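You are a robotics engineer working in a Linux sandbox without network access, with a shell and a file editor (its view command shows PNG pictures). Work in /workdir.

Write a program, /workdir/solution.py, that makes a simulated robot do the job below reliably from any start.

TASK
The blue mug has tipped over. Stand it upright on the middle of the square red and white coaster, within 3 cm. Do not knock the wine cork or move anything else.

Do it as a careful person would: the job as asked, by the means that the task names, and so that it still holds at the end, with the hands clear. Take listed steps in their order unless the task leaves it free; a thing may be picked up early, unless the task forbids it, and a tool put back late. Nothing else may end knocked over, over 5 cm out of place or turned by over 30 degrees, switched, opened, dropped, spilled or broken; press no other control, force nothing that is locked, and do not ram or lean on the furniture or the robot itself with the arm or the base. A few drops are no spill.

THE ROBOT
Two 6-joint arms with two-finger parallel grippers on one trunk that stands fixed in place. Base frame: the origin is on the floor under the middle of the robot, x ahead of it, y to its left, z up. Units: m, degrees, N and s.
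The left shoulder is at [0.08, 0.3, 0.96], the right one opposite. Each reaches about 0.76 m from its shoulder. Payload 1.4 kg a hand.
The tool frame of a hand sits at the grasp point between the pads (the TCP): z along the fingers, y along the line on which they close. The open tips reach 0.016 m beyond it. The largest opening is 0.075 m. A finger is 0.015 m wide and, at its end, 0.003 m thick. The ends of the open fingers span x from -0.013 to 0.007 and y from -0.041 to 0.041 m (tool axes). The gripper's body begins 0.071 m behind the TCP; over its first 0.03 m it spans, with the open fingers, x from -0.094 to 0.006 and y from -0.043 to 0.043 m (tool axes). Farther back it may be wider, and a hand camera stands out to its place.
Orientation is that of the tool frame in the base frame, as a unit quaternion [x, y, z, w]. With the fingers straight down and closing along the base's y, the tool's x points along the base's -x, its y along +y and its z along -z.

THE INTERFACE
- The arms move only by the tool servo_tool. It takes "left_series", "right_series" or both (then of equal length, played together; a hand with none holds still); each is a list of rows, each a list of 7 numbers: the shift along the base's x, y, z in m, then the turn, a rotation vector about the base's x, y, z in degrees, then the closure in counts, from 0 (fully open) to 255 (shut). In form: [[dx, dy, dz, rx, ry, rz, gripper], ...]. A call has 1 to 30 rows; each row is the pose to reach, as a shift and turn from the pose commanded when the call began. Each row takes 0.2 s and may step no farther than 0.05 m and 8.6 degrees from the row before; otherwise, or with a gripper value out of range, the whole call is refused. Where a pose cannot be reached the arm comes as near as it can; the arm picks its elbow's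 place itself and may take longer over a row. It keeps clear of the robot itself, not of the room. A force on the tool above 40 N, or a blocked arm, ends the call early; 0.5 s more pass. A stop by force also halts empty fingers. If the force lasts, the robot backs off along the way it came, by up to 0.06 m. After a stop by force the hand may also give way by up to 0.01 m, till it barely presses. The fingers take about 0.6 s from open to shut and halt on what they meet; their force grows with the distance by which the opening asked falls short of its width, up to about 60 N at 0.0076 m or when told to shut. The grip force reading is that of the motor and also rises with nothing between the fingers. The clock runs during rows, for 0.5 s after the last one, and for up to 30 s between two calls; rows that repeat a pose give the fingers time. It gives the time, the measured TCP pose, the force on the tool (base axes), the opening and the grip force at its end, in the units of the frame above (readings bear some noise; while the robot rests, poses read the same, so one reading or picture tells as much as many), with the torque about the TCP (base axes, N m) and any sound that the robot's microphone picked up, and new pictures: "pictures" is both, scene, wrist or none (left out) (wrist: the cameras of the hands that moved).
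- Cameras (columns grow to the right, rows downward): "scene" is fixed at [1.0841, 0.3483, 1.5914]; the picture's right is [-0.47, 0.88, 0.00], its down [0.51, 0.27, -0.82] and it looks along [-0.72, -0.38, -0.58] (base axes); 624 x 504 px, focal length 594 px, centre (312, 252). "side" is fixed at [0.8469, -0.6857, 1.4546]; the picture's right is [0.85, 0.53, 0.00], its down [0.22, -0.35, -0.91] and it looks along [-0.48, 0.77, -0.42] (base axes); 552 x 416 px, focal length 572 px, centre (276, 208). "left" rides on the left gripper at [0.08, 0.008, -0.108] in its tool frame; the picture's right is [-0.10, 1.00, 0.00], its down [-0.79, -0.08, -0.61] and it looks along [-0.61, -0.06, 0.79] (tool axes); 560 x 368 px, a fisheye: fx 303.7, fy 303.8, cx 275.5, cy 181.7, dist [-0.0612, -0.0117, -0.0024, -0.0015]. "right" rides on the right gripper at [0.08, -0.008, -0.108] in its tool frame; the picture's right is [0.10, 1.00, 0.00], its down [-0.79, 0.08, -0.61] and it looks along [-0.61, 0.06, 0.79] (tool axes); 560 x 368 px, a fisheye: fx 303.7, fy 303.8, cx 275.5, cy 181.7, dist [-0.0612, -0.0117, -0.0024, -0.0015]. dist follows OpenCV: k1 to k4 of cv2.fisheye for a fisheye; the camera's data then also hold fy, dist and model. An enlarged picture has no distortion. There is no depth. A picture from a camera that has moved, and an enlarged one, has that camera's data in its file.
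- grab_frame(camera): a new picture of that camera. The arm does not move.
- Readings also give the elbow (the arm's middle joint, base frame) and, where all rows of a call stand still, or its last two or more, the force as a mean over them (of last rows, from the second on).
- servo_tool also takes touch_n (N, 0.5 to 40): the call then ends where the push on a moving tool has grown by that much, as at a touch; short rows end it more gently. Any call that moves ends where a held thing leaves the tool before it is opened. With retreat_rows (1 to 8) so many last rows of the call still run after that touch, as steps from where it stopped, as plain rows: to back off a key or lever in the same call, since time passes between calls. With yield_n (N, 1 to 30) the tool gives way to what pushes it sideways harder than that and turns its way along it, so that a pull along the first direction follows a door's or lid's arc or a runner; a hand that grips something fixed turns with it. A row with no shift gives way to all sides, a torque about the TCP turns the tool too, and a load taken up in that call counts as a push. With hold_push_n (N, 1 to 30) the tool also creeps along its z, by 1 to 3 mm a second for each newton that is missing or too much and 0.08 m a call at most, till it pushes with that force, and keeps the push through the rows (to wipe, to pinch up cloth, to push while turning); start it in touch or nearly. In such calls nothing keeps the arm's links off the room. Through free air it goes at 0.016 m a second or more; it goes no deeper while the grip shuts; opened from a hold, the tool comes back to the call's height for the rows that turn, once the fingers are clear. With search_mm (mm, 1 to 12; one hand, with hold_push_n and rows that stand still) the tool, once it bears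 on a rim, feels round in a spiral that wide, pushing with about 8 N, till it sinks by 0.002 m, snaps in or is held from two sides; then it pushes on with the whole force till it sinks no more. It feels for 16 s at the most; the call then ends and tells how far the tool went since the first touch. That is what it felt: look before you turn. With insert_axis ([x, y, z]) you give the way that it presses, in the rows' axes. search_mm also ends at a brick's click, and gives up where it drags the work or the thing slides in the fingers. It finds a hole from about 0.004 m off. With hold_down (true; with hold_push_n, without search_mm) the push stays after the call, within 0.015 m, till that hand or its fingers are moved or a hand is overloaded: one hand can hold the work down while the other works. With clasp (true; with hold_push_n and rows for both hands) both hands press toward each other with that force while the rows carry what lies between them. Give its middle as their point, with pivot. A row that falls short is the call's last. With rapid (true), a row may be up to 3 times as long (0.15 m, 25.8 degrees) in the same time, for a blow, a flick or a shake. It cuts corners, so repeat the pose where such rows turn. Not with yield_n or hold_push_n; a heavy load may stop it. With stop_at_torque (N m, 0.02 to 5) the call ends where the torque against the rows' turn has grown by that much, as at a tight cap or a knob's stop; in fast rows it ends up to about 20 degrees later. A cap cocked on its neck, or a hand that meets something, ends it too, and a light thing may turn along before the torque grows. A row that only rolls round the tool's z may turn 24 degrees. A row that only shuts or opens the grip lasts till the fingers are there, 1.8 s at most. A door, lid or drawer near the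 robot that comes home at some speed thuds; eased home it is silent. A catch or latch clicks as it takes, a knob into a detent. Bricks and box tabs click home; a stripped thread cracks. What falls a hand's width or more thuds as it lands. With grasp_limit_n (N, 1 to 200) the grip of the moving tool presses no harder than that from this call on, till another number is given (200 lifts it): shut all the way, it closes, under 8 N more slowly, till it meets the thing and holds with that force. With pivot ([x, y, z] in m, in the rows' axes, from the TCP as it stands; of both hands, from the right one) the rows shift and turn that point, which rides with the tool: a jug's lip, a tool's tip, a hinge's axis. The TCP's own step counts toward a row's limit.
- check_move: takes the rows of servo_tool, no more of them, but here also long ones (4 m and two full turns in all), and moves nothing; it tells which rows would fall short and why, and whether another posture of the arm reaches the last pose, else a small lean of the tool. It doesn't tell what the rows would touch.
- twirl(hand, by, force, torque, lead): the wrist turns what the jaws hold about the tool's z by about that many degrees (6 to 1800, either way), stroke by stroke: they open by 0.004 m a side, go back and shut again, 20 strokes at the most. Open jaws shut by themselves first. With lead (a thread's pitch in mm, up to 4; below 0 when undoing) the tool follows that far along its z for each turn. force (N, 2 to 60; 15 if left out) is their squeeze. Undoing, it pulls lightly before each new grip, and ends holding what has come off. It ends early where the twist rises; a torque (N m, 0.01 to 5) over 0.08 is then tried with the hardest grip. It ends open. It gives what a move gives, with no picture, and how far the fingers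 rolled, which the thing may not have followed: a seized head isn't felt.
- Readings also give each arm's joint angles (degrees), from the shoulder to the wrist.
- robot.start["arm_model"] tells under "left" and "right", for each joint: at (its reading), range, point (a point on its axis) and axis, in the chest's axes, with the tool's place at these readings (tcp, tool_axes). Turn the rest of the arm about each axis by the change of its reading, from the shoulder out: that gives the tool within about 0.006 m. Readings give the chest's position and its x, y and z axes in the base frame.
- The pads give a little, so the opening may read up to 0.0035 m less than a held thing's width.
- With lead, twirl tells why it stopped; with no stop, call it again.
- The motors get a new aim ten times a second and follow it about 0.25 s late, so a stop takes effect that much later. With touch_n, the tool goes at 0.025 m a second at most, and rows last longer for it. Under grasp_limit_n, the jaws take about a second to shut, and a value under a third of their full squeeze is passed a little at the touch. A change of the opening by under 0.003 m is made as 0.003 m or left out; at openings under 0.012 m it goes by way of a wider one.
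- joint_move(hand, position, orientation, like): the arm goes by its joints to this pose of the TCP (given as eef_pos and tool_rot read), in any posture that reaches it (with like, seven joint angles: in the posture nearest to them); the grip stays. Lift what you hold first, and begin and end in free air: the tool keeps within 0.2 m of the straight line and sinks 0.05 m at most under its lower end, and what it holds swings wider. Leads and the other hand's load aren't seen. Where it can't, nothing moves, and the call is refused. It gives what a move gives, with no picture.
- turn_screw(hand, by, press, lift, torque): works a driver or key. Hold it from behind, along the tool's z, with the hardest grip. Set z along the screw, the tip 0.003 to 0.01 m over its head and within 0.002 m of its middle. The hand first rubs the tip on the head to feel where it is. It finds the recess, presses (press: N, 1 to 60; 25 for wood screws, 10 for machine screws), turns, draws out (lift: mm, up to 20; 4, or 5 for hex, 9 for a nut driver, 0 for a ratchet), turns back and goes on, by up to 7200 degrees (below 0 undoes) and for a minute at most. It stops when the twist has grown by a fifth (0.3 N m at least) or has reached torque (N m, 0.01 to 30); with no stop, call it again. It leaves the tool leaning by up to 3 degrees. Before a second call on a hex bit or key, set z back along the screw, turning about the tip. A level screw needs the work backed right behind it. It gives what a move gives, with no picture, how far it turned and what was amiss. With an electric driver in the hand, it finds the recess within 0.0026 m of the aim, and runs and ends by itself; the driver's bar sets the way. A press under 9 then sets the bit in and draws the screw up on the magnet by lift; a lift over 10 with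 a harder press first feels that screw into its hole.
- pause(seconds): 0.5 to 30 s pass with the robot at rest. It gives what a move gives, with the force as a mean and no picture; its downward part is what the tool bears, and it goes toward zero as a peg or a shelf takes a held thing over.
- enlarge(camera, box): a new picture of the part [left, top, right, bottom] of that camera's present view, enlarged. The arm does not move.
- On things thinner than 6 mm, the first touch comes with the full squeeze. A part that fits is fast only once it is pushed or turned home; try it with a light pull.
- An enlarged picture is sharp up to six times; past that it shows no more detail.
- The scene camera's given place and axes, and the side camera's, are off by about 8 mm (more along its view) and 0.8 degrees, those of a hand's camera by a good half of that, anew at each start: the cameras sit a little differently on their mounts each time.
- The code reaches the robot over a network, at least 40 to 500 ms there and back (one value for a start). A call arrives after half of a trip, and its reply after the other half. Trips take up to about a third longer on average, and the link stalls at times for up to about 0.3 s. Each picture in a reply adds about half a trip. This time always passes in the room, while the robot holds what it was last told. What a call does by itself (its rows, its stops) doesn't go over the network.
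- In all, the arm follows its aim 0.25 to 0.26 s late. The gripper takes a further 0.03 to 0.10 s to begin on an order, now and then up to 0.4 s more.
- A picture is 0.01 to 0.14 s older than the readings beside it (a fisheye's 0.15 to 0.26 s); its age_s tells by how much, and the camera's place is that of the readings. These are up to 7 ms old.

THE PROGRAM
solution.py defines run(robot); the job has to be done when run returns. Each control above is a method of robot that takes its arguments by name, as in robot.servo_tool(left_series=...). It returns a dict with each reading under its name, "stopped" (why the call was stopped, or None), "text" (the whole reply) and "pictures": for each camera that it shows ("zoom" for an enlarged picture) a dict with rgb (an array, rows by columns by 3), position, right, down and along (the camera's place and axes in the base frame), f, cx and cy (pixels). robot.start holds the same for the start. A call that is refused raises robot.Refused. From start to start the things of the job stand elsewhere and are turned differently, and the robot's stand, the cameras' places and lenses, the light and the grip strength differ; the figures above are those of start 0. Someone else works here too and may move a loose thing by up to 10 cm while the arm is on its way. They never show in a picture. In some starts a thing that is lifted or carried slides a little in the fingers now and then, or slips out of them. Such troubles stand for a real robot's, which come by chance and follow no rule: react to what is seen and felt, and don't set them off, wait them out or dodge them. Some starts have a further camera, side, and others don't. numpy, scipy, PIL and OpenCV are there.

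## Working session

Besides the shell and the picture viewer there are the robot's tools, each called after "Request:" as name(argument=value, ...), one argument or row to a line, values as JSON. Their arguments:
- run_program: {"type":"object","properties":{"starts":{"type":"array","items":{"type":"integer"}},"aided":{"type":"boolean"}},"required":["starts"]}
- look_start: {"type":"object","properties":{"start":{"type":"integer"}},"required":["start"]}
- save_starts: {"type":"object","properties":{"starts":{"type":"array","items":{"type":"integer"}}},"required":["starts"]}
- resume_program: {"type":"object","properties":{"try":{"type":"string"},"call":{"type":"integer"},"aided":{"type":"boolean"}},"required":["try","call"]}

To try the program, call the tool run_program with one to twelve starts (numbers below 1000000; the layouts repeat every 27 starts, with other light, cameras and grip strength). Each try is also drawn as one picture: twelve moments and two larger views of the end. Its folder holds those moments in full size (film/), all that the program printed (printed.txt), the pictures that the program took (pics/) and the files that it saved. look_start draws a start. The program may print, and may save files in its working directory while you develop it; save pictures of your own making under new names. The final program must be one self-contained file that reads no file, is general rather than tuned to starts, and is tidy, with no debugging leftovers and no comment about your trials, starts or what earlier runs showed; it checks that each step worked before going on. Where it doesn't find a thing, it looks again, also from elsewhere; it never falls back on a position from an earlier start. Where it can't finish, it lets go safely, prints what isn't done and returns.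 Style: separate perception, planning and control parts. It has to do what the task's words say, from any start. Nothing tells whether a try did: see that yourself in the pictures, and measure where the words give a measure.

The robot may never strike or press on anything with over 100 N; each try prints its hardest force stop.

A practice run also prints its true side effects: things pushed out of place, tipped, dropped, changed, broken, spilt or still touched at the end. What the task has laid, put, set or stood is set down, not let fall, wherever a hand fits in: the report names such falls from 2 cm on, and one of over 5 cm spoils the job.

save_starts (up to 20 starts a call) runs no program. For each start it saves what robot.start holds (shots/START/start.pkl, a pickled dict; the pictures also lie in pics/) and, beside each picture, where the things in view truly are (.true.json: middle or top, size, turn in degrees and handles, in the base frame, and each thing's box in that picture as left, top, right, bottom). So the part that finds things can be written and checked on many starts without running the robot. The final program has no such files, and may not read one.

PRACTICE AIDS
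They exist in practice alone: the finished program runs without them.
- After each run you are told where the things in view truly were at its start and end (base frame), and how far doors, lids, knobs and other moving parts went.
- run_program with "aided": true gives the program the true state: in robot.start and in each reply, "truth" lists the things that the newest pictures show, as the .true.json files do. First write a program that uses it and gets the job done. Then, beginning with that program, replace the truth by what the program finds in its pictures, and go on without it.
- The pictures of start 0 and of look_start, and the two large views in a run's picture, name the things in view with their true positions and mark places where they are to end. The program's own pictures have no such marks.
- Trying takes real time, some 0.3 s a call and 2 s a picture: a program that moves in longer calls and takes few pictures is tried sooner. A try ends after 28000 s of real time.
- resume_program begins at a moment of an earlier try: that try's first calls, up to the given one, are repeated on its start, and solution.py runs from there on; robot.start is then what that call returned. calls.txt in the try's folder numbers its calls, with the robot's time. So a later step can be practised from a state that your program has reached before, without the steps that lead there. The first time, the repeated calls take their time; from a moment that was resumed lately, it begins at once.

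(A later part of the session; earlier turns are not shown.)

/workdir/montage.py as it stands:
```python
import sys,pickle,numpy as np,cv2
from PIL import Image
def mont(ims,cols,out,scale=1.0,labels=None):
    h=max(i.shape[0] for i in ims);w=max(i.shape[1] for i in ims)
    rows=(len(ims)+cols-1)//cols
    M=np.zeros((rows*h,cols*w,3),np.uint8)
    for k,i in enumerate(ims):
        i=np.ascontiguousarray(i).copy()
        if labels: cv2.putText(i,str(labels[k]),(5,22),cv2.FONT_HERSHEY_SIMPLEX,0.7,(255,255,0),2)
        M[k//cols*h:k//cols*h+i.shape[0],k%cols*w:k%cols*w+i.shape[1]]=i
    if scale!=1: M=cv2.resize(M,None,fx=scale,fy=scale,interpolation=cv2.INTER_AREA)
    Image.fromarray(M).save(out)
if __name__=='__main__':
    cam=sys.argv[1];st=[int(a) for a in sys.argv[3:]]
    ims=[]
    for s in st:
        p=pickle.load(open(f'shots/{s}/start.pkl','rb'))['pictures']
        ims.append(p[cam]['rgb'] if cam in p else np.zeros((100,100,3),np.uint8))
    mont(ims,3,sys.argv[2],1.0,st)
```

Request:
run_program(
  starts=[9,10,11,12,13,14,15,16],
  aided=true,
)

```text
start 9: the program ran to its end; ended at 52 s after 25 calls; force stops 0; side effects: none; picture: runs/008_start9/film.png
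truly, at the start (base frame, m): mug middle [0.618, -0.043, 0.931], turned -8.0 degrees; coaster middle [0.546, 0.323, 0.901], turned -47.0 degrees; wine cork middle [0.478, 0.433, 0.919], turned 52.0 degrees; wooden board middle [0.57, -0.32, 0.911], turned -90.0 degrees; lemon middle [0.562, -0.26, 0.95], turned -112.0 degrees; lime middle [0.577, -0.4, 0.945], turned -62.0 degrees; serving drawer middle [0.626, -0.135, 0.761], slid to 0.0 (shut 0.0, open 0.4); wooden spoon middle [0.702, 0.4, 0.908], turned 92.0 degrees; bar drawer middle [0.626, 0.55, 0.762], slid to 0.0 (shut 0.0, open 0.4)
truly, at the end (base frame, m): mug middle [0.565, 0.332, 0.949], turned 23.0 degrees; coaster middle [0.546, 0.323, 0.901], turned -47.0 degrees; wine cork middle [0.478, 0.433, 0.919], turned 52.0 degrees; lemon middle [0.562, -0.26, 0.95], turned -112.0 degrees; wooden board middle [0.57, -0.32, 0.911], turned -90.0 degrees; lime middle [0.577, -0.4, 0.945], turned -62.0 degrees; serving drawer middle [0.626, -0.135, 0.761], slid to 0.0 (shut 0.0, open 0.4); red wine bottle middle [0.754, 0.12, 1.049], turned -102.0 degrees; wooden spoon middle [0.702, 0.4, 0.908], turned 92.0 degrees
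truly, parts that move: serving drawer slides from 0 (shut) to 400 (open) mm: 0 at the start, 0 to 0 on the way, 0 at the end; bar drawer slides from 0 (shut) to 400 (open) mm: 0 at the start, 0 to 0 on the way, 0 at the end; corkscrew worm turns from 0 (shut) to 90 (open) degrees: -0 at the start, -0 to -0 on the way, -0 at the end; corkscrew lever turns from 0 (shut) to 130 (open) degrees: 0 at the start, 0 to 0 on the way, 0 at the end
look 5 err [-1.  1.  2.] open 0.048 0.1 mug [ 0.594 -0.088] h -0.0 tilt 89.0 G [-28. -61. 149.] dG [-0.  0.  0.] Fz 2.7
near 6 err [ 0.  0. -2.] open 0.048 0.0 mug [ 0.594 -0.088] h -0.0 tilt 89.0 G [-12. -31. 120.] dG [-0.  0.  0.] Fz 3.0
in 7 err [ 1. -1.  2.] open 0.048 0.1 mug [ 0.594 -0.088] h -0.0 tilt 89.0 G [-14. -34.  81.] dG [ 0. -0. -1.] Fz 1.8
   !! MOVED mug [0.618, -0.043, 0.931] -8.0 89 -> [0.626, -0.045, 0.935] -8.0 88 call 8 tcp [0.6091, -0.01, 0.9815]
shut 8 err None open 0.0099 50.0 mug [ 0.601 -0.089] h 1.0 tilt 88.0 G [-15. -37.  81.] dG [-1.  1.  9.] Fz 1.8
lift 11 err [ 1.  1. -2.] open 0.0097 50.3 mug [ 0.601 -0.09 ] h 25.0 tilt 87.0 G [-15. -40.  84.] dG [-2.  1.  9.] Fz -6.5
turn 12 err [2. 1. 4.] open 0.0097 50.2 mug [ 0.562 -0.059] h 31.0 tilt 58.0 G [-14. -41.  84.] dG [-3.  0.  9.] Fz -4.0
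turn 13 err [ 0. -1.  6.] open 0.0097 50.5 mug [ 0.523 -0.023] h 34.0 tilt 28.0 G [ -6. -40.  85.] dG [-4.  1. 11.] Fz -1.8
turn 14 err [-2. -2. -2.] open 0.0097 50.5 mug [0.489 0.02 ] h 26.0 tilt 3.0 G [ -5. -36.  82.] dG [-4. -2. 10.] Fz -2.9
over 17 err [ 2. -1.  5.] open 0.0097 49.7 mug [0.55  0.317] h 34.0 tilt 2.0 G [ -2. -30.  81.] dG [-4. -1. 10.] Fz -5.9
over 18 err [-2. -0. -1.] open 0.0097 50.1 mug [0.543 0.323] h 27.0 tilt 1.0 G [ -3. -31.  80.] dG [-4. -1. 10.] Fz -6.3
down True 22 err None open 0.0096 49.7 mug [0.547 0.324] h 1.0 tilt 1.0 G [ -2. -31.  79.] dG [-4. -0. 10.] Fz 6.8
open 23 err None open 0.0355 0.0 mug [0.548 0.325] h 1.0 tilt 0.0 G [  2. -33.  82.] dG [-5. -3. 10.] Fz 2.0
up 24 err None open 0.0355 0.1 mug [0.548 0.325] h 1.0 tilt 0.0 G [  4. -34. 145.] dG [-6. -4. 10.] Fz -4.0
RESULT [0.002 0.002] 0.0

start 10: the program ran to its end; ended at 52 s after 24 calls; force stops 0; side effects: none; picture: runs/008_start10/film.png
truly, at the start (base frame, m): mug middle [0.568, -0.143, 0.931], turned -8.0 degrees; coaster middle [0.541, -0.007, 0.901], turned -109.0 degrees; wine cork middle [0.578, 0.285, 0.919], turned 34.0 degrees; lemon middle [0.512, -0.36, 0.95], turned -112.0 degrees; wooden board middle [0.52, -0.42, 0.911], turned -90.0 degrees; lime middle [0.527, -0.5, 0.945], turned -62.0 degrees; serving drawer middle [0.576, -0.236, 0.761], slid to 0.0 (shut 0.0, open 0.4); bar drawer middle [0.576, 0.45, 0.762], slid to 0.0 (shut 0.0, open 0.4); wooden spoon middle [0.652, 0.3, 0.908], turned 92.0 degrees
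truly, at the end (base frame, m): mug middle [0.558, -0.022, 0.949], turned -42.0 degrees; coaster middle [0.541, -0.007, 0.901], turned -109.0 degrees; wine cork middle [0.578, 0.285, 0.919], turned 34.0 degrees; lemon middle [0.512, -0.36, 0.95], turned -112.0 degrees; wooden board middle [0.52, -0.42, 0.911], turned -90.0 degrees; lime middle [0.527, -0.5, 0.945], turned -62.0 degrees; serving drawer middle [0.576, -0.236, 0.761], slid to 0.0 (shut 0.0, open 0.4); wooden spoon middle [0.652, 0.3, 0.908], turned 92.0 degrees; red wine bottle middle [0.704, 0.02, 1.049], turned -102.0 degrees
truly, parts that move: serving drawer slides from 0 (shut) to 400 (open) mm: 0 at the start, 0 to 0 on the way, 0 at the end; bar drawer slides from 0 (shut) to 400 (open) mm: 0 at the start, 0 to 0 on the way, 0 at the end; corkscrew worm turns from 0 (shut) to 90 (open) degrees: -0 at the start, -0 to -0 on the way, -0 at the end; corkscrew lever turns from 0 (shut) to 130 (open) degrees: 0 at the start, 0 to 0 on the way, 0 at the end
look 5 err [ 0. -0.  0.] open 0.0479 0.0 mug [ 0.544 -0.188] h -0.0 tilt 89.0 G [-21. -62. 146.] dG [-0.  0.  0.] Fz 3.6
near 6 err [ 0. -1.  1.] open 0.0479 0.0 mug [ 0.544 -0.188] h -0.0 tilt 89.0 G [ -9. -36. 117.] dG [ 0.  0. -0.] Fz 2.0
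in 7 err [-0.  0.  2.] open 0.0479 0.0 mug [ 0.543 -0.187] h -0.0 tilt 89.0 G [-10. -36.  79.] dG [-0. -1. -0.] Fz 0.5
   !! MOVED mug [0.568, -0.143, 0.931] -9.0 89 -> [0.585, -0.152, 0.938] -6.0 89 call 8 tcp [0.5619, -0.1139, 0.9892]
shut 8 err None open 0.0083 56.3 mug [ 0.561 -0.197] h -2.0 tilt 89.0 G [ -8. -50.  84.] dG [-1.  4. 24.] Fz 1.9
lift 11 err [ -1.  -0. -13.] open 0.0083 56.3 mug [ 0.558 -0.195] h 9.0 tilt 87.0 G [ -8. -54.  84.] dG [-1.  4. 24.] Fz -5.0
turn 12 err [2. 2. 3.] open 0.0083 55.6 mug [ 0.512 -0.168] h 29.0 tilt 59.0 G [ -3. -53.  89.] dG [-1.  3. 24.] Fz -6.8
turn 13 err [ 1. -1.  4.] open 0.0083 56.5 mug [ 0.468 -0.134] h 24.0 tilt 31.0 G [  2. -48.  93.] dG [-1.  1. 25.] Fz -7.3
turn 14 err [-0. -3.  3.] open 0.0083 56.3 mug [ 0.44  -0.087] h 16.0 tilt 3.0 G [  4. -40.  98.] dG [-4.  1. 26.] Fz -1.7
over 16 err [ 0. -2.  1.] open 0.0083 56.3 mug [ 0.54  -0.015] h 28.0 tilt 3.0 G [  4. -39.  95.] dG [-1.  1. 27.] Fz -6.8
over 17 err [ 1. -0. -2.] open 0.0083 55.7 mug [ 0.54  -0.009] h 26.0 tilt 1.0 G [  4. -38.  94.] dG [ 0.  1. 27.] Fz -5.3
down True 21 err None open 0.0083 56.7 mug [ 0.543 -0.009] h 1.0 tilt 1.0 G [  4. -39.  94.] dG [-0.  0. 27.] Fz 3.5
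open 22 err None open 0.036 0.1 mug [ 0.544 -0.009] h 1.0 tilt 0.0 G [  7. -37.  98.] dG [-1. -2. 27.] Fz 1.1
up 23 err None open 0.036 0.0 mug [ 0.544 -0.009] h 1.0 tilt 0.0 G [  8. -36. 166.] dG [-1. -4. 27.] Fz -3.9
RESULT [ 0.003 -0.002] 0.0

start 11: the program ran to its end; ended at 48 s after 23 calls; force stops 0; side effects: none; picture: runs/008_start11/film.png
truly, at the start (base frame, m): mug middle [0.56, -0.087, 0.931], turned -11.0 degrees; coaster middle [0.538, -0.011, 0.901], turned 16.0 degrees; wine cork middle [0.546, 0.297, 0.919], turned 15.0 degrees; lemon middle [0.512, -0.31, 0.95], turned -112.0 degrees; wooden board middle [0.52, -0.37, 0.911], turned -90.0 degrees; lime middle [0.527, -0.45, 0.945], turned -62.0 degrees; serving drawer middle [0.576, -0.185, 0.761], slid to 0.0 (shut 0.0, open 0.4); wooden spoon middle [0.652, 0.35, 0.908], turned 92.0 degrees; bar drawer middle [0.576, 0.5, 0.762], slid to 0.0 (shut 0.0, open 0.4)
truly, at the end (base frame, m): mug middle [0.551, -0.032, 0.949], turned -52.0 degrees; coaster middle [0.538, -0.01, 0.901], turned 16.0 degrees; wine cork middle [0.546, 0.297, 0.919], turned 15.0 degrees; lemon middle [0.512, -0.31, 0.95], turned -112.0 degrees; wooden board middle [0.52, -0.37, 0.911], turned -90.0 degrees; lime middle [0.527, -0.45, 0.945], turned -62.0 degrees; serving drawer middle [0.576, -0.185, 0.761], slid to 0.0 (shut 0.0, open 0.4); wooden spoon middle [0.652, 0.35, 0.908], turned 92.0 degrees; red wine bottle middle [0.704, 0.07, 1.049], turned -102.0 degrees
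truly, parts that move: serving drawer slides from 0 (shut) to 400 (open) mm: 0 at the start, 0 to 0 on the way, 0 at the end; bar drawer slides from 0 (shut) to 400 (open) mm: 0 at the start, 0 to 0 on the way, 0 at the end; corkscrew worm turns from 0 (shut) to 90 (open) degrees: -0 at the start, -0 to -0 on the way, -0 at the end; corkscrew lever turns from 0 (shut) to 130 (open) degrees: 0 at the start, 0 to 0 on the way, 0 at the end
look 5 err [-1.  0.  0.] open 0.048 0.1 mug [ 0.534 -0.13 ] h -1.0 tilt 88.0 G [-23. -60. 146.] dG [ 0. -0. -0.] Fz 1.2
near 6 err [-1.  0. -2.] open 0.048 0.1 mug [ 0.534 -0.13 ] h -1.0 tilt 88.0 G [ -9. -33. 117.] dG [ 0. -0.  1.] Fz 2.9
in 8 err [ 1. -1. -1.] open 0.048 0.1 mug [ 0.534 -0.13 ] h -1.0 tilt 88.0 G [ -8. -35.  79.] dG [ 0. -0. -1.] Fz -2.2
   !! MOVED mug [0.56, -0.087, 0.931] -11.0 88 -> [0.572, -0.093, 0.938] -13.0 88 call 9 tcp [0.5571, -0.0575, 0.9863]
shut 9 err None open 0.009 53.0 mug [ 0.543 -0.135] h -0.0 tilt 88.0 G [ -8. -45.  80.] dG [-1. -1. 20.] Fz 0.2
lift 12 err [-1. -1. -3.] open 0.0077 53.1 mug [ 0.548 -0.136] h 21.0 tilt 87.0 G [ -8. -49.  81.] dG [-1.  2. 23.] Fz -4.0
turn 13 err [2. 1. 2.] open 0.0077 52.6 mug [ 0.509 -0.129] h 27.0 tilt 59.0 G [ -3. -49.  86.] dG [-1.  1. 24.] Fz -5.6
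turn 14 err [ 1. -1.  5.] open 0.0077 53.0 mug [ 0.474 -0.113] h 25.0 tilt 30.0 G [  2. -46.  91.] dG [-1.  0. 25.] Fz -6.6
turn 15 err [-1. -3.  8.] open 0.0077 52.8 mug [ 0.452 -0.092] h 20.0 tilt 2.0 G [  4. -43.  94.] dG [ 0.  1. 25.] Fz 0.1
over 16 err [-0. -0. -2.] open 0.0077 53.0 mug [ 0.533 -0.013] h 26.0 tilt 2.0 G [  2. -37.  93.] dG [ 0. -0. 26.] Fz -6.0
down True 20 err None open 0.0077 53.0 mug [ 0.54  -0.017] h 2.0 tilt 1.0 G [  2. -38.  93.] dG [-0. -0. 26.] Fz 2.5
open 21 err None open 0.0355 0.1 mug [ 0.539 -0.017] h 1.0 tilt 0.0 G [  6. -37.  97.] dG [ 1. -2. 26.] Fz 2.8
up 22 err None open 0.0355 0.0 mug [ 0.539 -0.017] h 1.0 tilt 0.0 G [  6. -36. 164.] dG [ 1. -3. 26.] Fz -5.8
RESULT [ 0.001 -0.007] 0.0

start 12: the program crashed; ended at 29 s after 14 calls; force stops 0; side effects: mug is still touched; picture: runs/008_start12/film.png
truly, at the start (base frame, m): mug middle [0.668, -0.043, 0.931], turned -8.0 degrees; coaster middle [0.506, 0.069, 0.901], turned -5.0 degrees; wine cork middle [0.594, 0.31, 0.919], turned 94.0 degrees; wooden board middle [0.62, -0.32, 0.911], turned -90.0 degrees; lemon middle [0.612, -0.26, 0.95], turned -112.0 degrees; lime middle [0.627, -0.4, 0.945], turned -62.0 degrees; serving drawer middle [0.676, -0.135, 0.761], slid to 0.0 (shut 0.0, open 0.4); wooden spoon middle [0.752, 0.4, 0.908], turned 92.0 degrees; bar drawer middle [0.676, 0.55, 0.762], slid to 0.0 (shut 0.0, open 0.4)
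truly, at the end (base frame, m): mug middle [0.664, -0.044, 0.961], turned 4.0 degrees; coaster middle [0.506, 0.069, 0.901], turned -5.0 degrees; wine cork middle [0.594, 0.31, 0.919], turned 94.0 degrees; red wine bottle middle [0.804, 0.12, 1.049], turned -102.0 degrees; wooden board middle [0.62, -0.32, 0.911], turned -90.0 degrees; lemon middle [0.612, -0.26, 0.95], turned -112.0 degrees; lime middle [0.627, -0.4, 0.945], turned -62.0 degrees; serving drawer middle [0.676, -0.135, 0.761], slid to 0.0 (shut 0.0, open 0.4); square platter middle [0.915, -0.172, 0.914], turned -95.0 degrees; strawberry slice middle [0.927, -0.191, 0.909], turned -160.0 degrees; strawberry slice middle [0.986, -0.081, 0.917], turned -153.0 degrees; corkscrew middle [0.977, 0.144, 0.907], turned -96.0 degrees; corkscrew worm middle [0.969, 0.164, 0.907], turned to -0.0 degrees (shut 0.0, open 90.0); strawberry slice middle [1.011, -0.105, 0.914], turned 60.0 degrees; strawberry slice middle [0.985, -0.179, 0.911], turned -158.0 degrees; strawberry slice middle [1.002, -0.159, 0.913], turned -152.0 degrees
truly, parts that move: serving drawer slides from 0 (shut) to 400 (open) mm: 0 at the start, 0 to 0 on the way, 0 at the end; bar drawer slides from 0 (shut) to 400 (open) mm: 0 at the start, 0 to 0 on the way, 0 at the end; corkscrew worm turns from 0 (shut) to 90 (open) degrees: -0 at the start, -0 to -0 on the way, -0 at the end; corkscrew lever turns from 0 (shut) to 130 (open) degrees: 0 at the start, 0 to 0 on the way, 0 at the end
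look 5 err [-0.  0.  4.] open 0.0481 0.1 mug [ 0.644 -0.088] h -0.0 tilt 89.0 G [-27. -63. 147.] dG [-0.  0. -0.] Fz 1.4
near 7 err [ 0. -1. -2.] open 0.0481 0.1 mug [ 0.644 -0.088] h -0.0 tilt 89.0 G [-10. -32. 118.] dG [ 0. -0.  0.] Fz 0.4
in 10 err [-2. -1. -2.] open 0.0481 0.2 mug [ 0.644 -0.089] h -0.0 tilt 89.0 G [ -7. -33.  80.] dG [2. 4. 0.] Fz 1.2
shut 11 err None open 0.0064 59.0 mug [ 0.649 -0.093] h -0.0 tilt 87.0 G [ -0. -27.  83.] dG [ 4. 11. -0.] Fz 0.1
lift 14 err [1. 0. 1.] open 0.0064 59.0 mug [ 0.649 -0.093] h 29.0 tilt 87.0 G [ -0. -29.  83.] dG [ 4. 11. -0.] Fz -5.1
Traceback (most recent call last):
AttributeError: 'NoneType' object has no attribute 'shape'

During handling of the above exception, another exception occurred:

Traceback (most recent call last):
  File "solution.py", line 6, in run
    try: job(robot)
         ~~~^^^^^^^
  File "solution.py", line 44, in job
    ok=carry()
  File "solution.py", line 34, in carry
    for part in np.array_split(r,3):
                ~~~~~~~~~~~~~~^^^^^
TypeError: object of type 'NoneType' has no len()

start 13: the program ran to its end; ended at 49 s after 24 calls; force stops 0; side effects: none; picture: runs/008_start13/film.png
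truly, at the start (base frame, m): mug middle [0.618, -0.093, 0.931], turned -8.0 degrees; coaster middle [0.619, 0.064, 0.901], turned 78.0 degrees; wine cork middle [0.6, 0.277, 0.919], turned -15.0 degrees; lemon middle [0.562, -0.31, 0.95], turned -112.0 degrees; wooden board middle [0.57, -0.37, 0.911], turned -90.0 degrees; lime middle [0.577, -0.45, 0.945], turned -62.0 degrees; serving drawer middle [0.626, -0.185, 0.761], slid to 0.0 (shut 0.0, open 0.4); bar drawer middle [0.626, 0.5, 0.762], slid to 0.0 (shut 0.0, open 0.4); wooden spoon middle [0.702, 0.35, 0.908], turned 92.0 degrees
truly, at the end (base frame, m): mug middle [0.638, 0.055, 0.949], turned -32.0 degrees; coaster middle [0.619, 0.064, 0.901], turned 78.0 degrees; wine cork middle [0.6, 0.277, 0.919], turned -15.0 degrees; lemon middle [0.562, -0.31, 0.95], turned -112.0 degrees; wooden board middle [0.57, -0.37, 0.911], turned -90.0 degrees; lime middle [0.577, -0.45, 0.945], turned -62.0 degrees; serving drawer middle [0.626, -0.185, 0.761], slid to 0.0 (shut 0.0, open 0.4); wooden spoon middle [0.702, 0.35, 0.908], turned 92.0 degrees
truly, parts that move: serving drawer slides from 0 (shut) to 400 (open) mm: 0 at the start, 0 to 0 on the way, 0 at the end; bar drawer slides from 0 (shut) to 400 (open) mm: 0 at the start, 0 to 0 on the way, 0 at the end; corkscrew worm turns from 0 (shut) to 90 (open) degrees: -0 at the start, -0 to -0 on the way, -0 at the end; corkscrew lever turns from 0 (shut) to 130 (open) degrees: 0 at the start, 0 to 0 on the way, 0 at the end
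look 5 err [-2. -3.  1.] open 0.0479 0.0 mug [ 0.594 -0.138] h -0.0 tilt 89.0 G [-20. -63. 142.] dG [-0.  0.  0.] Fz 3.0
near 6 err [2. 0. 0.] open 0.0479 0.1 mug [ 0.594 -0.138] h -0.0 tilt 89.0 G [ -3. -38. 117.] dG [ 0. -0. -0.] Fz 2.3
in 7 err [-0.  1.  1.] open 0.0479 0.0 mug [ 0.594 -0.138] h -0.0 tilt 89.0 G [ -6. -38.  79.] dG [ 0.  0. -1.] Fz 1.7
   !! MOVED mug [0.618, -0.093, 0.931] -8.0 89 -> [0.627, -0.098, 0.936] -12.0 89 call 8 tcp [0.6165, -0.0642, 0.983]
shut 8 err None open 0.0116 50.5 mug [ 0.599 -0.141] h 0.0 tilt 89.0 G [ -7. -43.  79.] dG [-2. -3. 15.] Fz 1.9
lift 11 err [ 1.  1. -6.] open 0.0096 39.7 mug [ 0.606 -0.143] h 16.0 tilt 87.0 G [ -5. -47.  84.] dG [-2.  1. 19.] Fz -2.2
turn 12 err [1. 0. 2.] open 0.0096 39.2 mug [ 0.573 -0.122] h 30.0 tilt 60.0 G [ -2. -48.  85.] dG [-1.  0. 20.] Fz -6.8
turn 13 err [ 1. -1.  2.] open 0.0096 38.9 mug [ 0.542 -0.094] h 24.0 tilt 31.0 G [  1. -44.  91.] dG [-1. -0. 20.] Fz -6.3
turn 14 err [-2. -3.  5.] open 0.0079 28.9 mug [ 0.532 -0.062] h 17.0 tilt 5.0 G [  3. -36.  99.] dG [-5.  5. 26.] Fz -1.0
over 16 err [-0.  0.  2.] open 0.0079 29.0 mug [0.618 0.056] h 30.0 tilt 6.0 G [  2. -38.  92.] dG [ 1.  4. 27.] Fz -9.0
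over 17 err [  1.   1. -10.] open 0.0079 28.4 mug [0.619 0.066] h 16.0 tilt 1.0 G [  2. -39.  94.] dG [ 1.  4. 26.] Fz 0.7
down True 21 err None open 0.0079 28.3 mug [0.621 0.064] h 2.0 tilt 1.0 G [  1. -41.  92.] dG [ 2.  3. 26.] Fz 3.7
open 22 err None open 0.0356 0.0 mug [0.622 0.065] h 1.0 tilt 0.0 G [  7. -39. 101.] dG [ 1.  1. 26.] Fz 1.2
up 23 err None open 0.0356 0.2 mug [0.622 0.065] h 1.0 tilt 0.0 G [  9. -39. 178.] dG [ 1. -1. 26.] Fz -5.5
RESULT [0.003 0.001] 0.0

start 14: the program ran to its end; ended at 45 s after 24 calls; force stops 0; side effects: none; picture: runs/008_start14/film.png
truly, at the start (base frame, m): mug middle [0.568, -0.093, 0.931], turned -8.0 degrees; coaster middle [0.439, 0.07, 0.901], turned 29.0 degrees; wine cork middle [0.531, 0.196, 0.919], turned 118.0 degrees; lemon middle [0.512, -0.31, 0.95], turned -112.0 degrees; wooden board middle [0.52, -0.37, 0.911], turned -90.0 degrees; lime middle [0.527, -0.45, 0.945], turned -62.0 degrees; serving drawer middle [0.576, -0.185, 0.761], slid to 0.0 (shut 0.0, open 0.4); wooden spoon middle [0.652, 0.35, 0.908], turned 92.0 degrees; bar drawer middle [0.576, 0.5, 0.762], slid to 0.0 (shut 0.0, open 0.4)
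truly, at the end (base frame, m): mug middle [0.463, 0.062, 0.949], turned -10.0 degrees; coaster middle [0.439, 0.07, 0.901], turned 29.0 degrees; wine cork middle [0.531, 0.196, 0.919], turned 118.0 degrees; lemon middle [0.512, -0.31, 0.95], turned -112.0 degrees; wooden board middle [0.52, -0.37, 0.911], turned -90.0 degrees; lime middle [0.527, -0.45, 0.945], turned -62.0 degrees; serving drawer middle [0.576, -0.185, 0.761], slid to 0.0 (shut 0.0, open 0.4); wooden spoon middle [0.652, 0.35, 0.908], turned 92.0 degrees; red wine bottle middle [0.704, 0.07, 1.049], turned -102.0 degrees
truly, parts that move: serving drawer slides from 0 (shut) to 400 (open) mm: 0 at the start, 0 to 0 on the way, 0 at the end; bar drawer slides from 0 (shut) to 400 (open) mm: 0 at the start, 0 to 0 on the way, 0 at the end; corkscrew worm turns from 0 (shut) to 90 (open) degrees: -0 at the start, -0 to -0 on the way, -0 at the end; corkscrew lever turns from 0 (shut) to 130 (open) degrees: 0 at the start, 0 to 0 on the way, 0 at the end
look 5 err [-1.  0.  1.] open 0.048 0.1 mug [ 0.544 -0.138] h -0.0 tilt 89.0 G [-19. -63. 145.] dG [0. 0. 0.] Fz 2.9
near 6 err [ 0. -1.  1.] open 0.048 0.1 mug [ 0.544 -0.138] h -0.0 tilt 89.0 G [ -5. -38. 116.] dG [-0.  0. -0.] Fz 3.4
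in 8 err [1. 0. 0.] open 0.048 0.0 mug [ 0.544 -0.138] h -0.0 tilt 89.0 G [ -3. -38.  79.] dG [ 0.  1. -0.] Fz 3.5
   !! MOVED mug [0.567, -0.093, 0.931] -7.0 89 -> [0.573, -0.101, 0.933] 2.0 93 call 9 tcp [0.5655, -0.0652, 0.9618]
shut 9 err None open 0.0066 59.2 mug [ 0.559 -0.149] h -0.0 tilt 93.0 G [  1. -25.  82.] dG [10.  8.  4.] Fz 1.1
lift 12 err [-0. -0. -1.] open 0.0066 59.4 mug [ 0.558 -0.15 ] h 28.0 tilt 92.0 G [  0. -27.  83.] dG [9. 8. 2.] Fz -5.6
turn 13 err [2. 0. 4.] open 0.0066 58.8 mug [ 0.531 -0.131] h 32.0 tilt 64.0 G [ -3. -27.  83.] dG [10. 10.  3.] Fz -5.6
turn 14 err [ 0. -1.  6.] open 0.0066 59.2 mug [ 0.507 -0.103] h 33.0 tilt 33.0 G [ -7. -27.  84.] dG [10. 11.  2.] Fz -3.5
turn 15 err [-1. -3.  7.] open 0.0066 59.1 mug [ 0.486 -0.071] h 31.0 tilt 4.0 G [ -9. -25.  84.] dG [10. 11.  1.] Fz -7.7
over 17 err [-0. -0.  2.] open 0.0066 58.8 mug [0.438 0.068] h 29.0 tilt 1.0 G [ -7. -24.  84.] dG [10. 12.  1.] Fz -1.1
down True 21 err None open 0.0066 58.9 mug [0.445 0.064] h 1.0 tilt 4.0 G [ -7. -25.  82.] dG [11. 11.  1.] Fz 2.1
open 22 err None open 0.0357 0.0 mug [0.444 0.065] h 1.0 tilt 0.0 G [ -8. -24.  87.] dG [9. 8. 1.] Fz 1.4
up 23 err None open 0.0357 0.2 mug [0.444 0.065] h 1.0 tilt 0.0 G [ -4. -23. 151.] dG [9. 6. 2.] Fz -3.5
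RESULT [ 0.005 -0.005] 0.0

start 15: the program ran to its end; ended at 49 s after 23 calls; force stops 0; side effects: none; picture: runs/008_start15/film.png
truly, at the start (base frame, m): mug middle [0.618, -0.093, 0.931], turned -8.0 degrees; coaster middle [0.458, 0.062, 0.901], turned 93.0 degrees; wine cork middle [0.621, 0.199, 0.919], turned -87.0 degrees; lemon middle [0.562, -0.31, 0.95], turned -112.0 degrees; wooden board middle [0.57, -0.37, 0.911], turned -90.0 degrees; lime middle [0.577, -0.45, 0.945], turned -62.0 degrees; serving drawer middle [0.626, -0.185, 0.761], slid to 0.0 (shut 0.0, open 0.4); bar drawer middle [0.626, 0.5, 0.762], slid to 0.0 (shut 0.0, open 0.4); wooden spoon middle [0.702, 0.35, 0.908], turned 92.0 degrees
truly, at the end (base frame, m): mug middle [0.478, 0.061, 0.949], turned 3.0 degrees; coaster middle [0.458, 0.062, 0.901], turned 93.0 degrees; wine cork middle [0.621, 0.199, 0.919], turned -87.0 degrees; lemon middle [0.562, -0.31, 0.95], turned -112.0 degrees; wooden board middle [0.57, -0.37, 0.911], turned -90.0 degrees; lime middle [0.577, -0.45, 0.945], turned -62.0 degrees; serving drawer middle [0.626, -0.185, 0.761], slid to 0.0 (shut 0.0, open 0.4); wooden spoon middle [0.702, 0.35, 0.908], turned 92.0 degrees
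truly, parts that move: serving drawer slides from 0 (shut) to 400 (open) mm: 0 at the start, 0 to 0 on the way, 0 at the end; bar drawer slides from 0 (shut) to 400 (open) mm: 0 at the start, 0 to 0 on the way, 0 at the end; corkscrew worm turns from 0 (shut) to 90 (open) degrees: -0 at the start, -0 to -0 on the way, -0 at the end; corkscrew lever turns from 0 (shut) to 130 (open) degrees: 0 at the start, 0 to 0 on the way, 0 at the end
look 5 err [-2.  1.  2.] open 0.048 0.1 mug [ 0.594 -0.138] h -0.0 tilt 89.0 G [-27. -61. 148.] dG [ 0.  0. -1.] Fz 1.1
near 6 err [2. 1. 2.] open 0.048 0.0 mug [ 0.594 -0.138] h -0.0 tilt 89.0 G [-10. -36. 119.] dG [-0. -0.  0.] Fz 1.7
in 7 err [-1. -1.  0.] open 0.048 0.1 mug [ 0.594 -0.138] h -0.0 tilt 89.0 G [-12. -33.  80.] dG [-0.  0.  0.] Fz 2.2
shut 8 err None open 0.0065 53.4 mug [ 0.595 -0.139] h 1.0 tilt 87.0 G [ -5. -29.  81.] dG [ 1.  5. -4.] Fz 1.1
lift 11 err [ 0. -0.  0.] open 0.0065 53.1 mug [ 0.596 -0.14 ] h 29.0 tilt 87.0 G [ -7. -30.  82.] dG [ 1.  5. -5.] Fz -5.0
turn 12 err [ 2. -0.  2.] open 0.0065 53.3 mug [ 0.572 -0.09 ] h 30.0 tilt 59.0 G [ -9. -28.  84.] dG [ 2.  6. -5.] Fz -8.6
turn 13 err [0. 2. 5.] open 0.0065 52.9 mug [ 0.549 -0.026] h 32.0 tilt 31.0 G [-14. -28.  83.] dG [ 3.  7. -6.] Fz -8.4
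turn 14 err [-2. -3. -0.] open 0.0065 52.6 mug [0.526 0.035] h 23.0 tilt 3.0 G [-15. -27.  83.] dG [ 3.  7. -7.] Fz -4.6
over 15 err [ 1. -2.  4.] open 0.0065 53.3 mug [0.46  0.055] h 30.0 tilt 2.0 G [-15. -24.  84.] dG [ 4.  7. -7.] Fz 0.6
over 16 err [-2. -0.  2.] open 0.0065 52.8 mug [0.455 0.062] h 31.0 tilt 0.0 G [-14. -24.  82.] dG [ 4.  6. -7.] Fz -3.1
down True 20 err None open 0.0065 52.6 mug [0.459 0.061] h 1.0 tilt 1.0 G [-13. -24.  82.] dG [ 4.  7. -7.] Fz 6.3
open 21 err None open 0.0363 0.0 mug [0.459 0.06 ] h 1.0 tilt 0.0 G [ -8. -26.  84.] dG [ 2.  3. -7.] Fz 1.9
up 22 err None open 0.0363 0.0 mug [0.459 0.06 ] h 1.0 tilt 0.0 G [ -6. -27. 146.] dG [ 2.  3. -7.] Fz -5.4
RESULT [ 0.001 -0.002] 0.0

start 16: the program ran to its end; ended at 61 s after 30 calls; force stops 0; side effects: none; picture: runs/008_start16/film.png
truly, at the start (base frame, m): mug middle [0.618, -0.093, 0.931], turned -8.0 degrees; coaster middle [0.474, 0.376, 0.901], turned 35.0 degrees; wine cork middle [0.6, 0.38, 0.919], turned 153.0 degrees; lemon middle [0.562, -0.31, 0.95], turned -112.0 degrees; wooden board middle [0.57, -0.37, 0.911], turned -90.0 degrees; lime middle [0.577, -0.45, 0.945], turned -62.0 degrees; serving drawer middle [0.626, -0.185, 0.761], slid to 0.0 (shut 0.0, open 0.4); bar drawer middle [0.626, 0.5, 0.762], slid to 0.0 (shut 0.0, open 0.4); wooden spoon middle [0.702, 0.35, 0.908], turned 92.0 degrees
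truly, at the end (base frame, m): mug middle [0.492, 0.387, 0.949], turned 31.0 degrees; coaster middle [0.474, 0.376, 0.901], turned 35.0 degrees; wine cork middle [0.6, 0.38, 0.919], turned 153.0 degrees; lemon middle [0.562, -0.31, 0.95], turned -112.0 degrees; wooden board middle [0.57, -0.37, 0.911], turned -90.0 degrees; lime middle [0.577, -0.45, 0.945], turned -62.0 degrees; serving drawer middle [0.626, -0.185, 0.761], slid to 0.0 (shut 0.0, open 0.4); wooden spoon middle [0.702, 0.35, 0.908], turned 92.0 degrees
truly, parts that move: serving drawer slides from 0 (shut) to 400 (open) mm: 0 at the start, 0 to 0 on the way, 0 at the end; bar drawer slides from 0 (shut) to 400 (open) mm: 0 at the start, 0 to 0 on the way, 0 at the end; corkscrew worm turns from 0 (shut) to 90 (open) degrees: -0 at the start, -0 to -0 on the way, -0 at the end; corkscrew lever turns from 0 (shut) to 130 (open) degrees: 0 at the start, 0 to 0 on the way, 0 at the end
look 5 err [-0. -1.  1.] open 0.0481 0.0 mug [ 0.594 -0.138] h -0.0 tilt 89.0 G [-27. -60. 146.] dG [-0.  0.  0.] Fz 3.0
near 8 err [ 0.  0. -2.] open 0.0481 0.2 mug [ 0.594 -0.138] h -0.0 tilt 89.0 G [-12. -31. 119.] dG [0. 0. 1.] Fz -0.4
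in 10 err [ 1. -1.  2.] open 0.0481 0.2 mug [ 0.594 -0.138] h -0.0 tilt 89.0 G [-13. -34.  81.] dG [-0. -0. -1.] Fz 1.1
   !! MOVED mug [0.618, -0.093, 0.931] -8.0 89 -> [0.628, -0.096, 0.937] -14.0 87 call 11 tcp [0.6088, -0.0607, 0.9975]
shut 11 err None open 0.0079 50.1 mug [ 0.598 -0.137] h -0.0 tilt 87.0 G [-19. -53.  80.] dG [-5. -5. 12.] Fz 2.8
lift 14 err [ -1.   0. -16.] open 0.0074 50.2 mug [ 0.598 -0.137] h 7.0 tilt 85.0 G [-20. -57.  83.] dG [-6. -3. 13.] Fz -6.2
turn 15 err [3. 2. 2.] open 0.0074 50.3 mug [ 0.555 -0.113] h 26.0 tilt 58.0 G [ -8. -58.  91.] dG [-5. -3. 17.] Fz -5.1
turn 16 err [-0. -1.  4.] open 0.0074 49.8 mug [ 0.509 -0.08 ] h 22.0 tilt 31.0 G [ -7. -51.  96.] dG [-4. -5. 15.] Fz -7.2
turn 17 err [-2. -2.  2.] open 0.0067 50.1 mug [ 0.481 -0.042] h 4.0 tilt 5.0 G [ -3. -46. 101.] dG [-2. -3. 19.] Fz 0.0
over 21 err [-1. -3.  1.] open 0.0065 50.1 mug [0.481 0.366] h 35.0 tilt 2.0 G [ -4. -38.  94.] dG [ 0. -2. 20.] Fz -7.1
over 22 err [1. 1. 0.] open 0.0065 49.7 mug [0.475 0.377] h 26.0 tilt 3.0 G [ -4. -33.  95.] dG [-3. -1. 20.] Fz -1.5
over 23 err [ 1.  0. -2.] open 0.0065 50.4 mug [0.473 0.376] h 25.0 tilt 1.0 G [ -4. -34.  95.] dG [-3. -2. 21.] Fz -0.9
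down True 27 err None open 0.0065 50.3 mug [0.476 0.376] h 2.0 tilt 1.0 G [ -4. -34.  94.] dG [-3. -3. 20.] Fz 4.0
open 28 err None open 0.0355 0.0 mug [0.476 0.377] h 1.0 tilt 0.0 G [ -0. -36.  98.] dG [-5. -4. 19.] Fz 1.9
up 29 err None open 0.0355 0.1 mug [0.476 0.377] h 1.0 tilt 0.0 G [  2. -36. 162.] dG [-5. -5. 19.] Fz -3.5
RESULT [0.002 0.001] 0.0
```

```bash
cd /workdir && python3 montage.py scene v/a.png 0 1 2 3 4 5 6 7 8 && python3 montage.py side v/b.png 0 1 2 3 4 5 6 7 8
```

```text
(no output)
```

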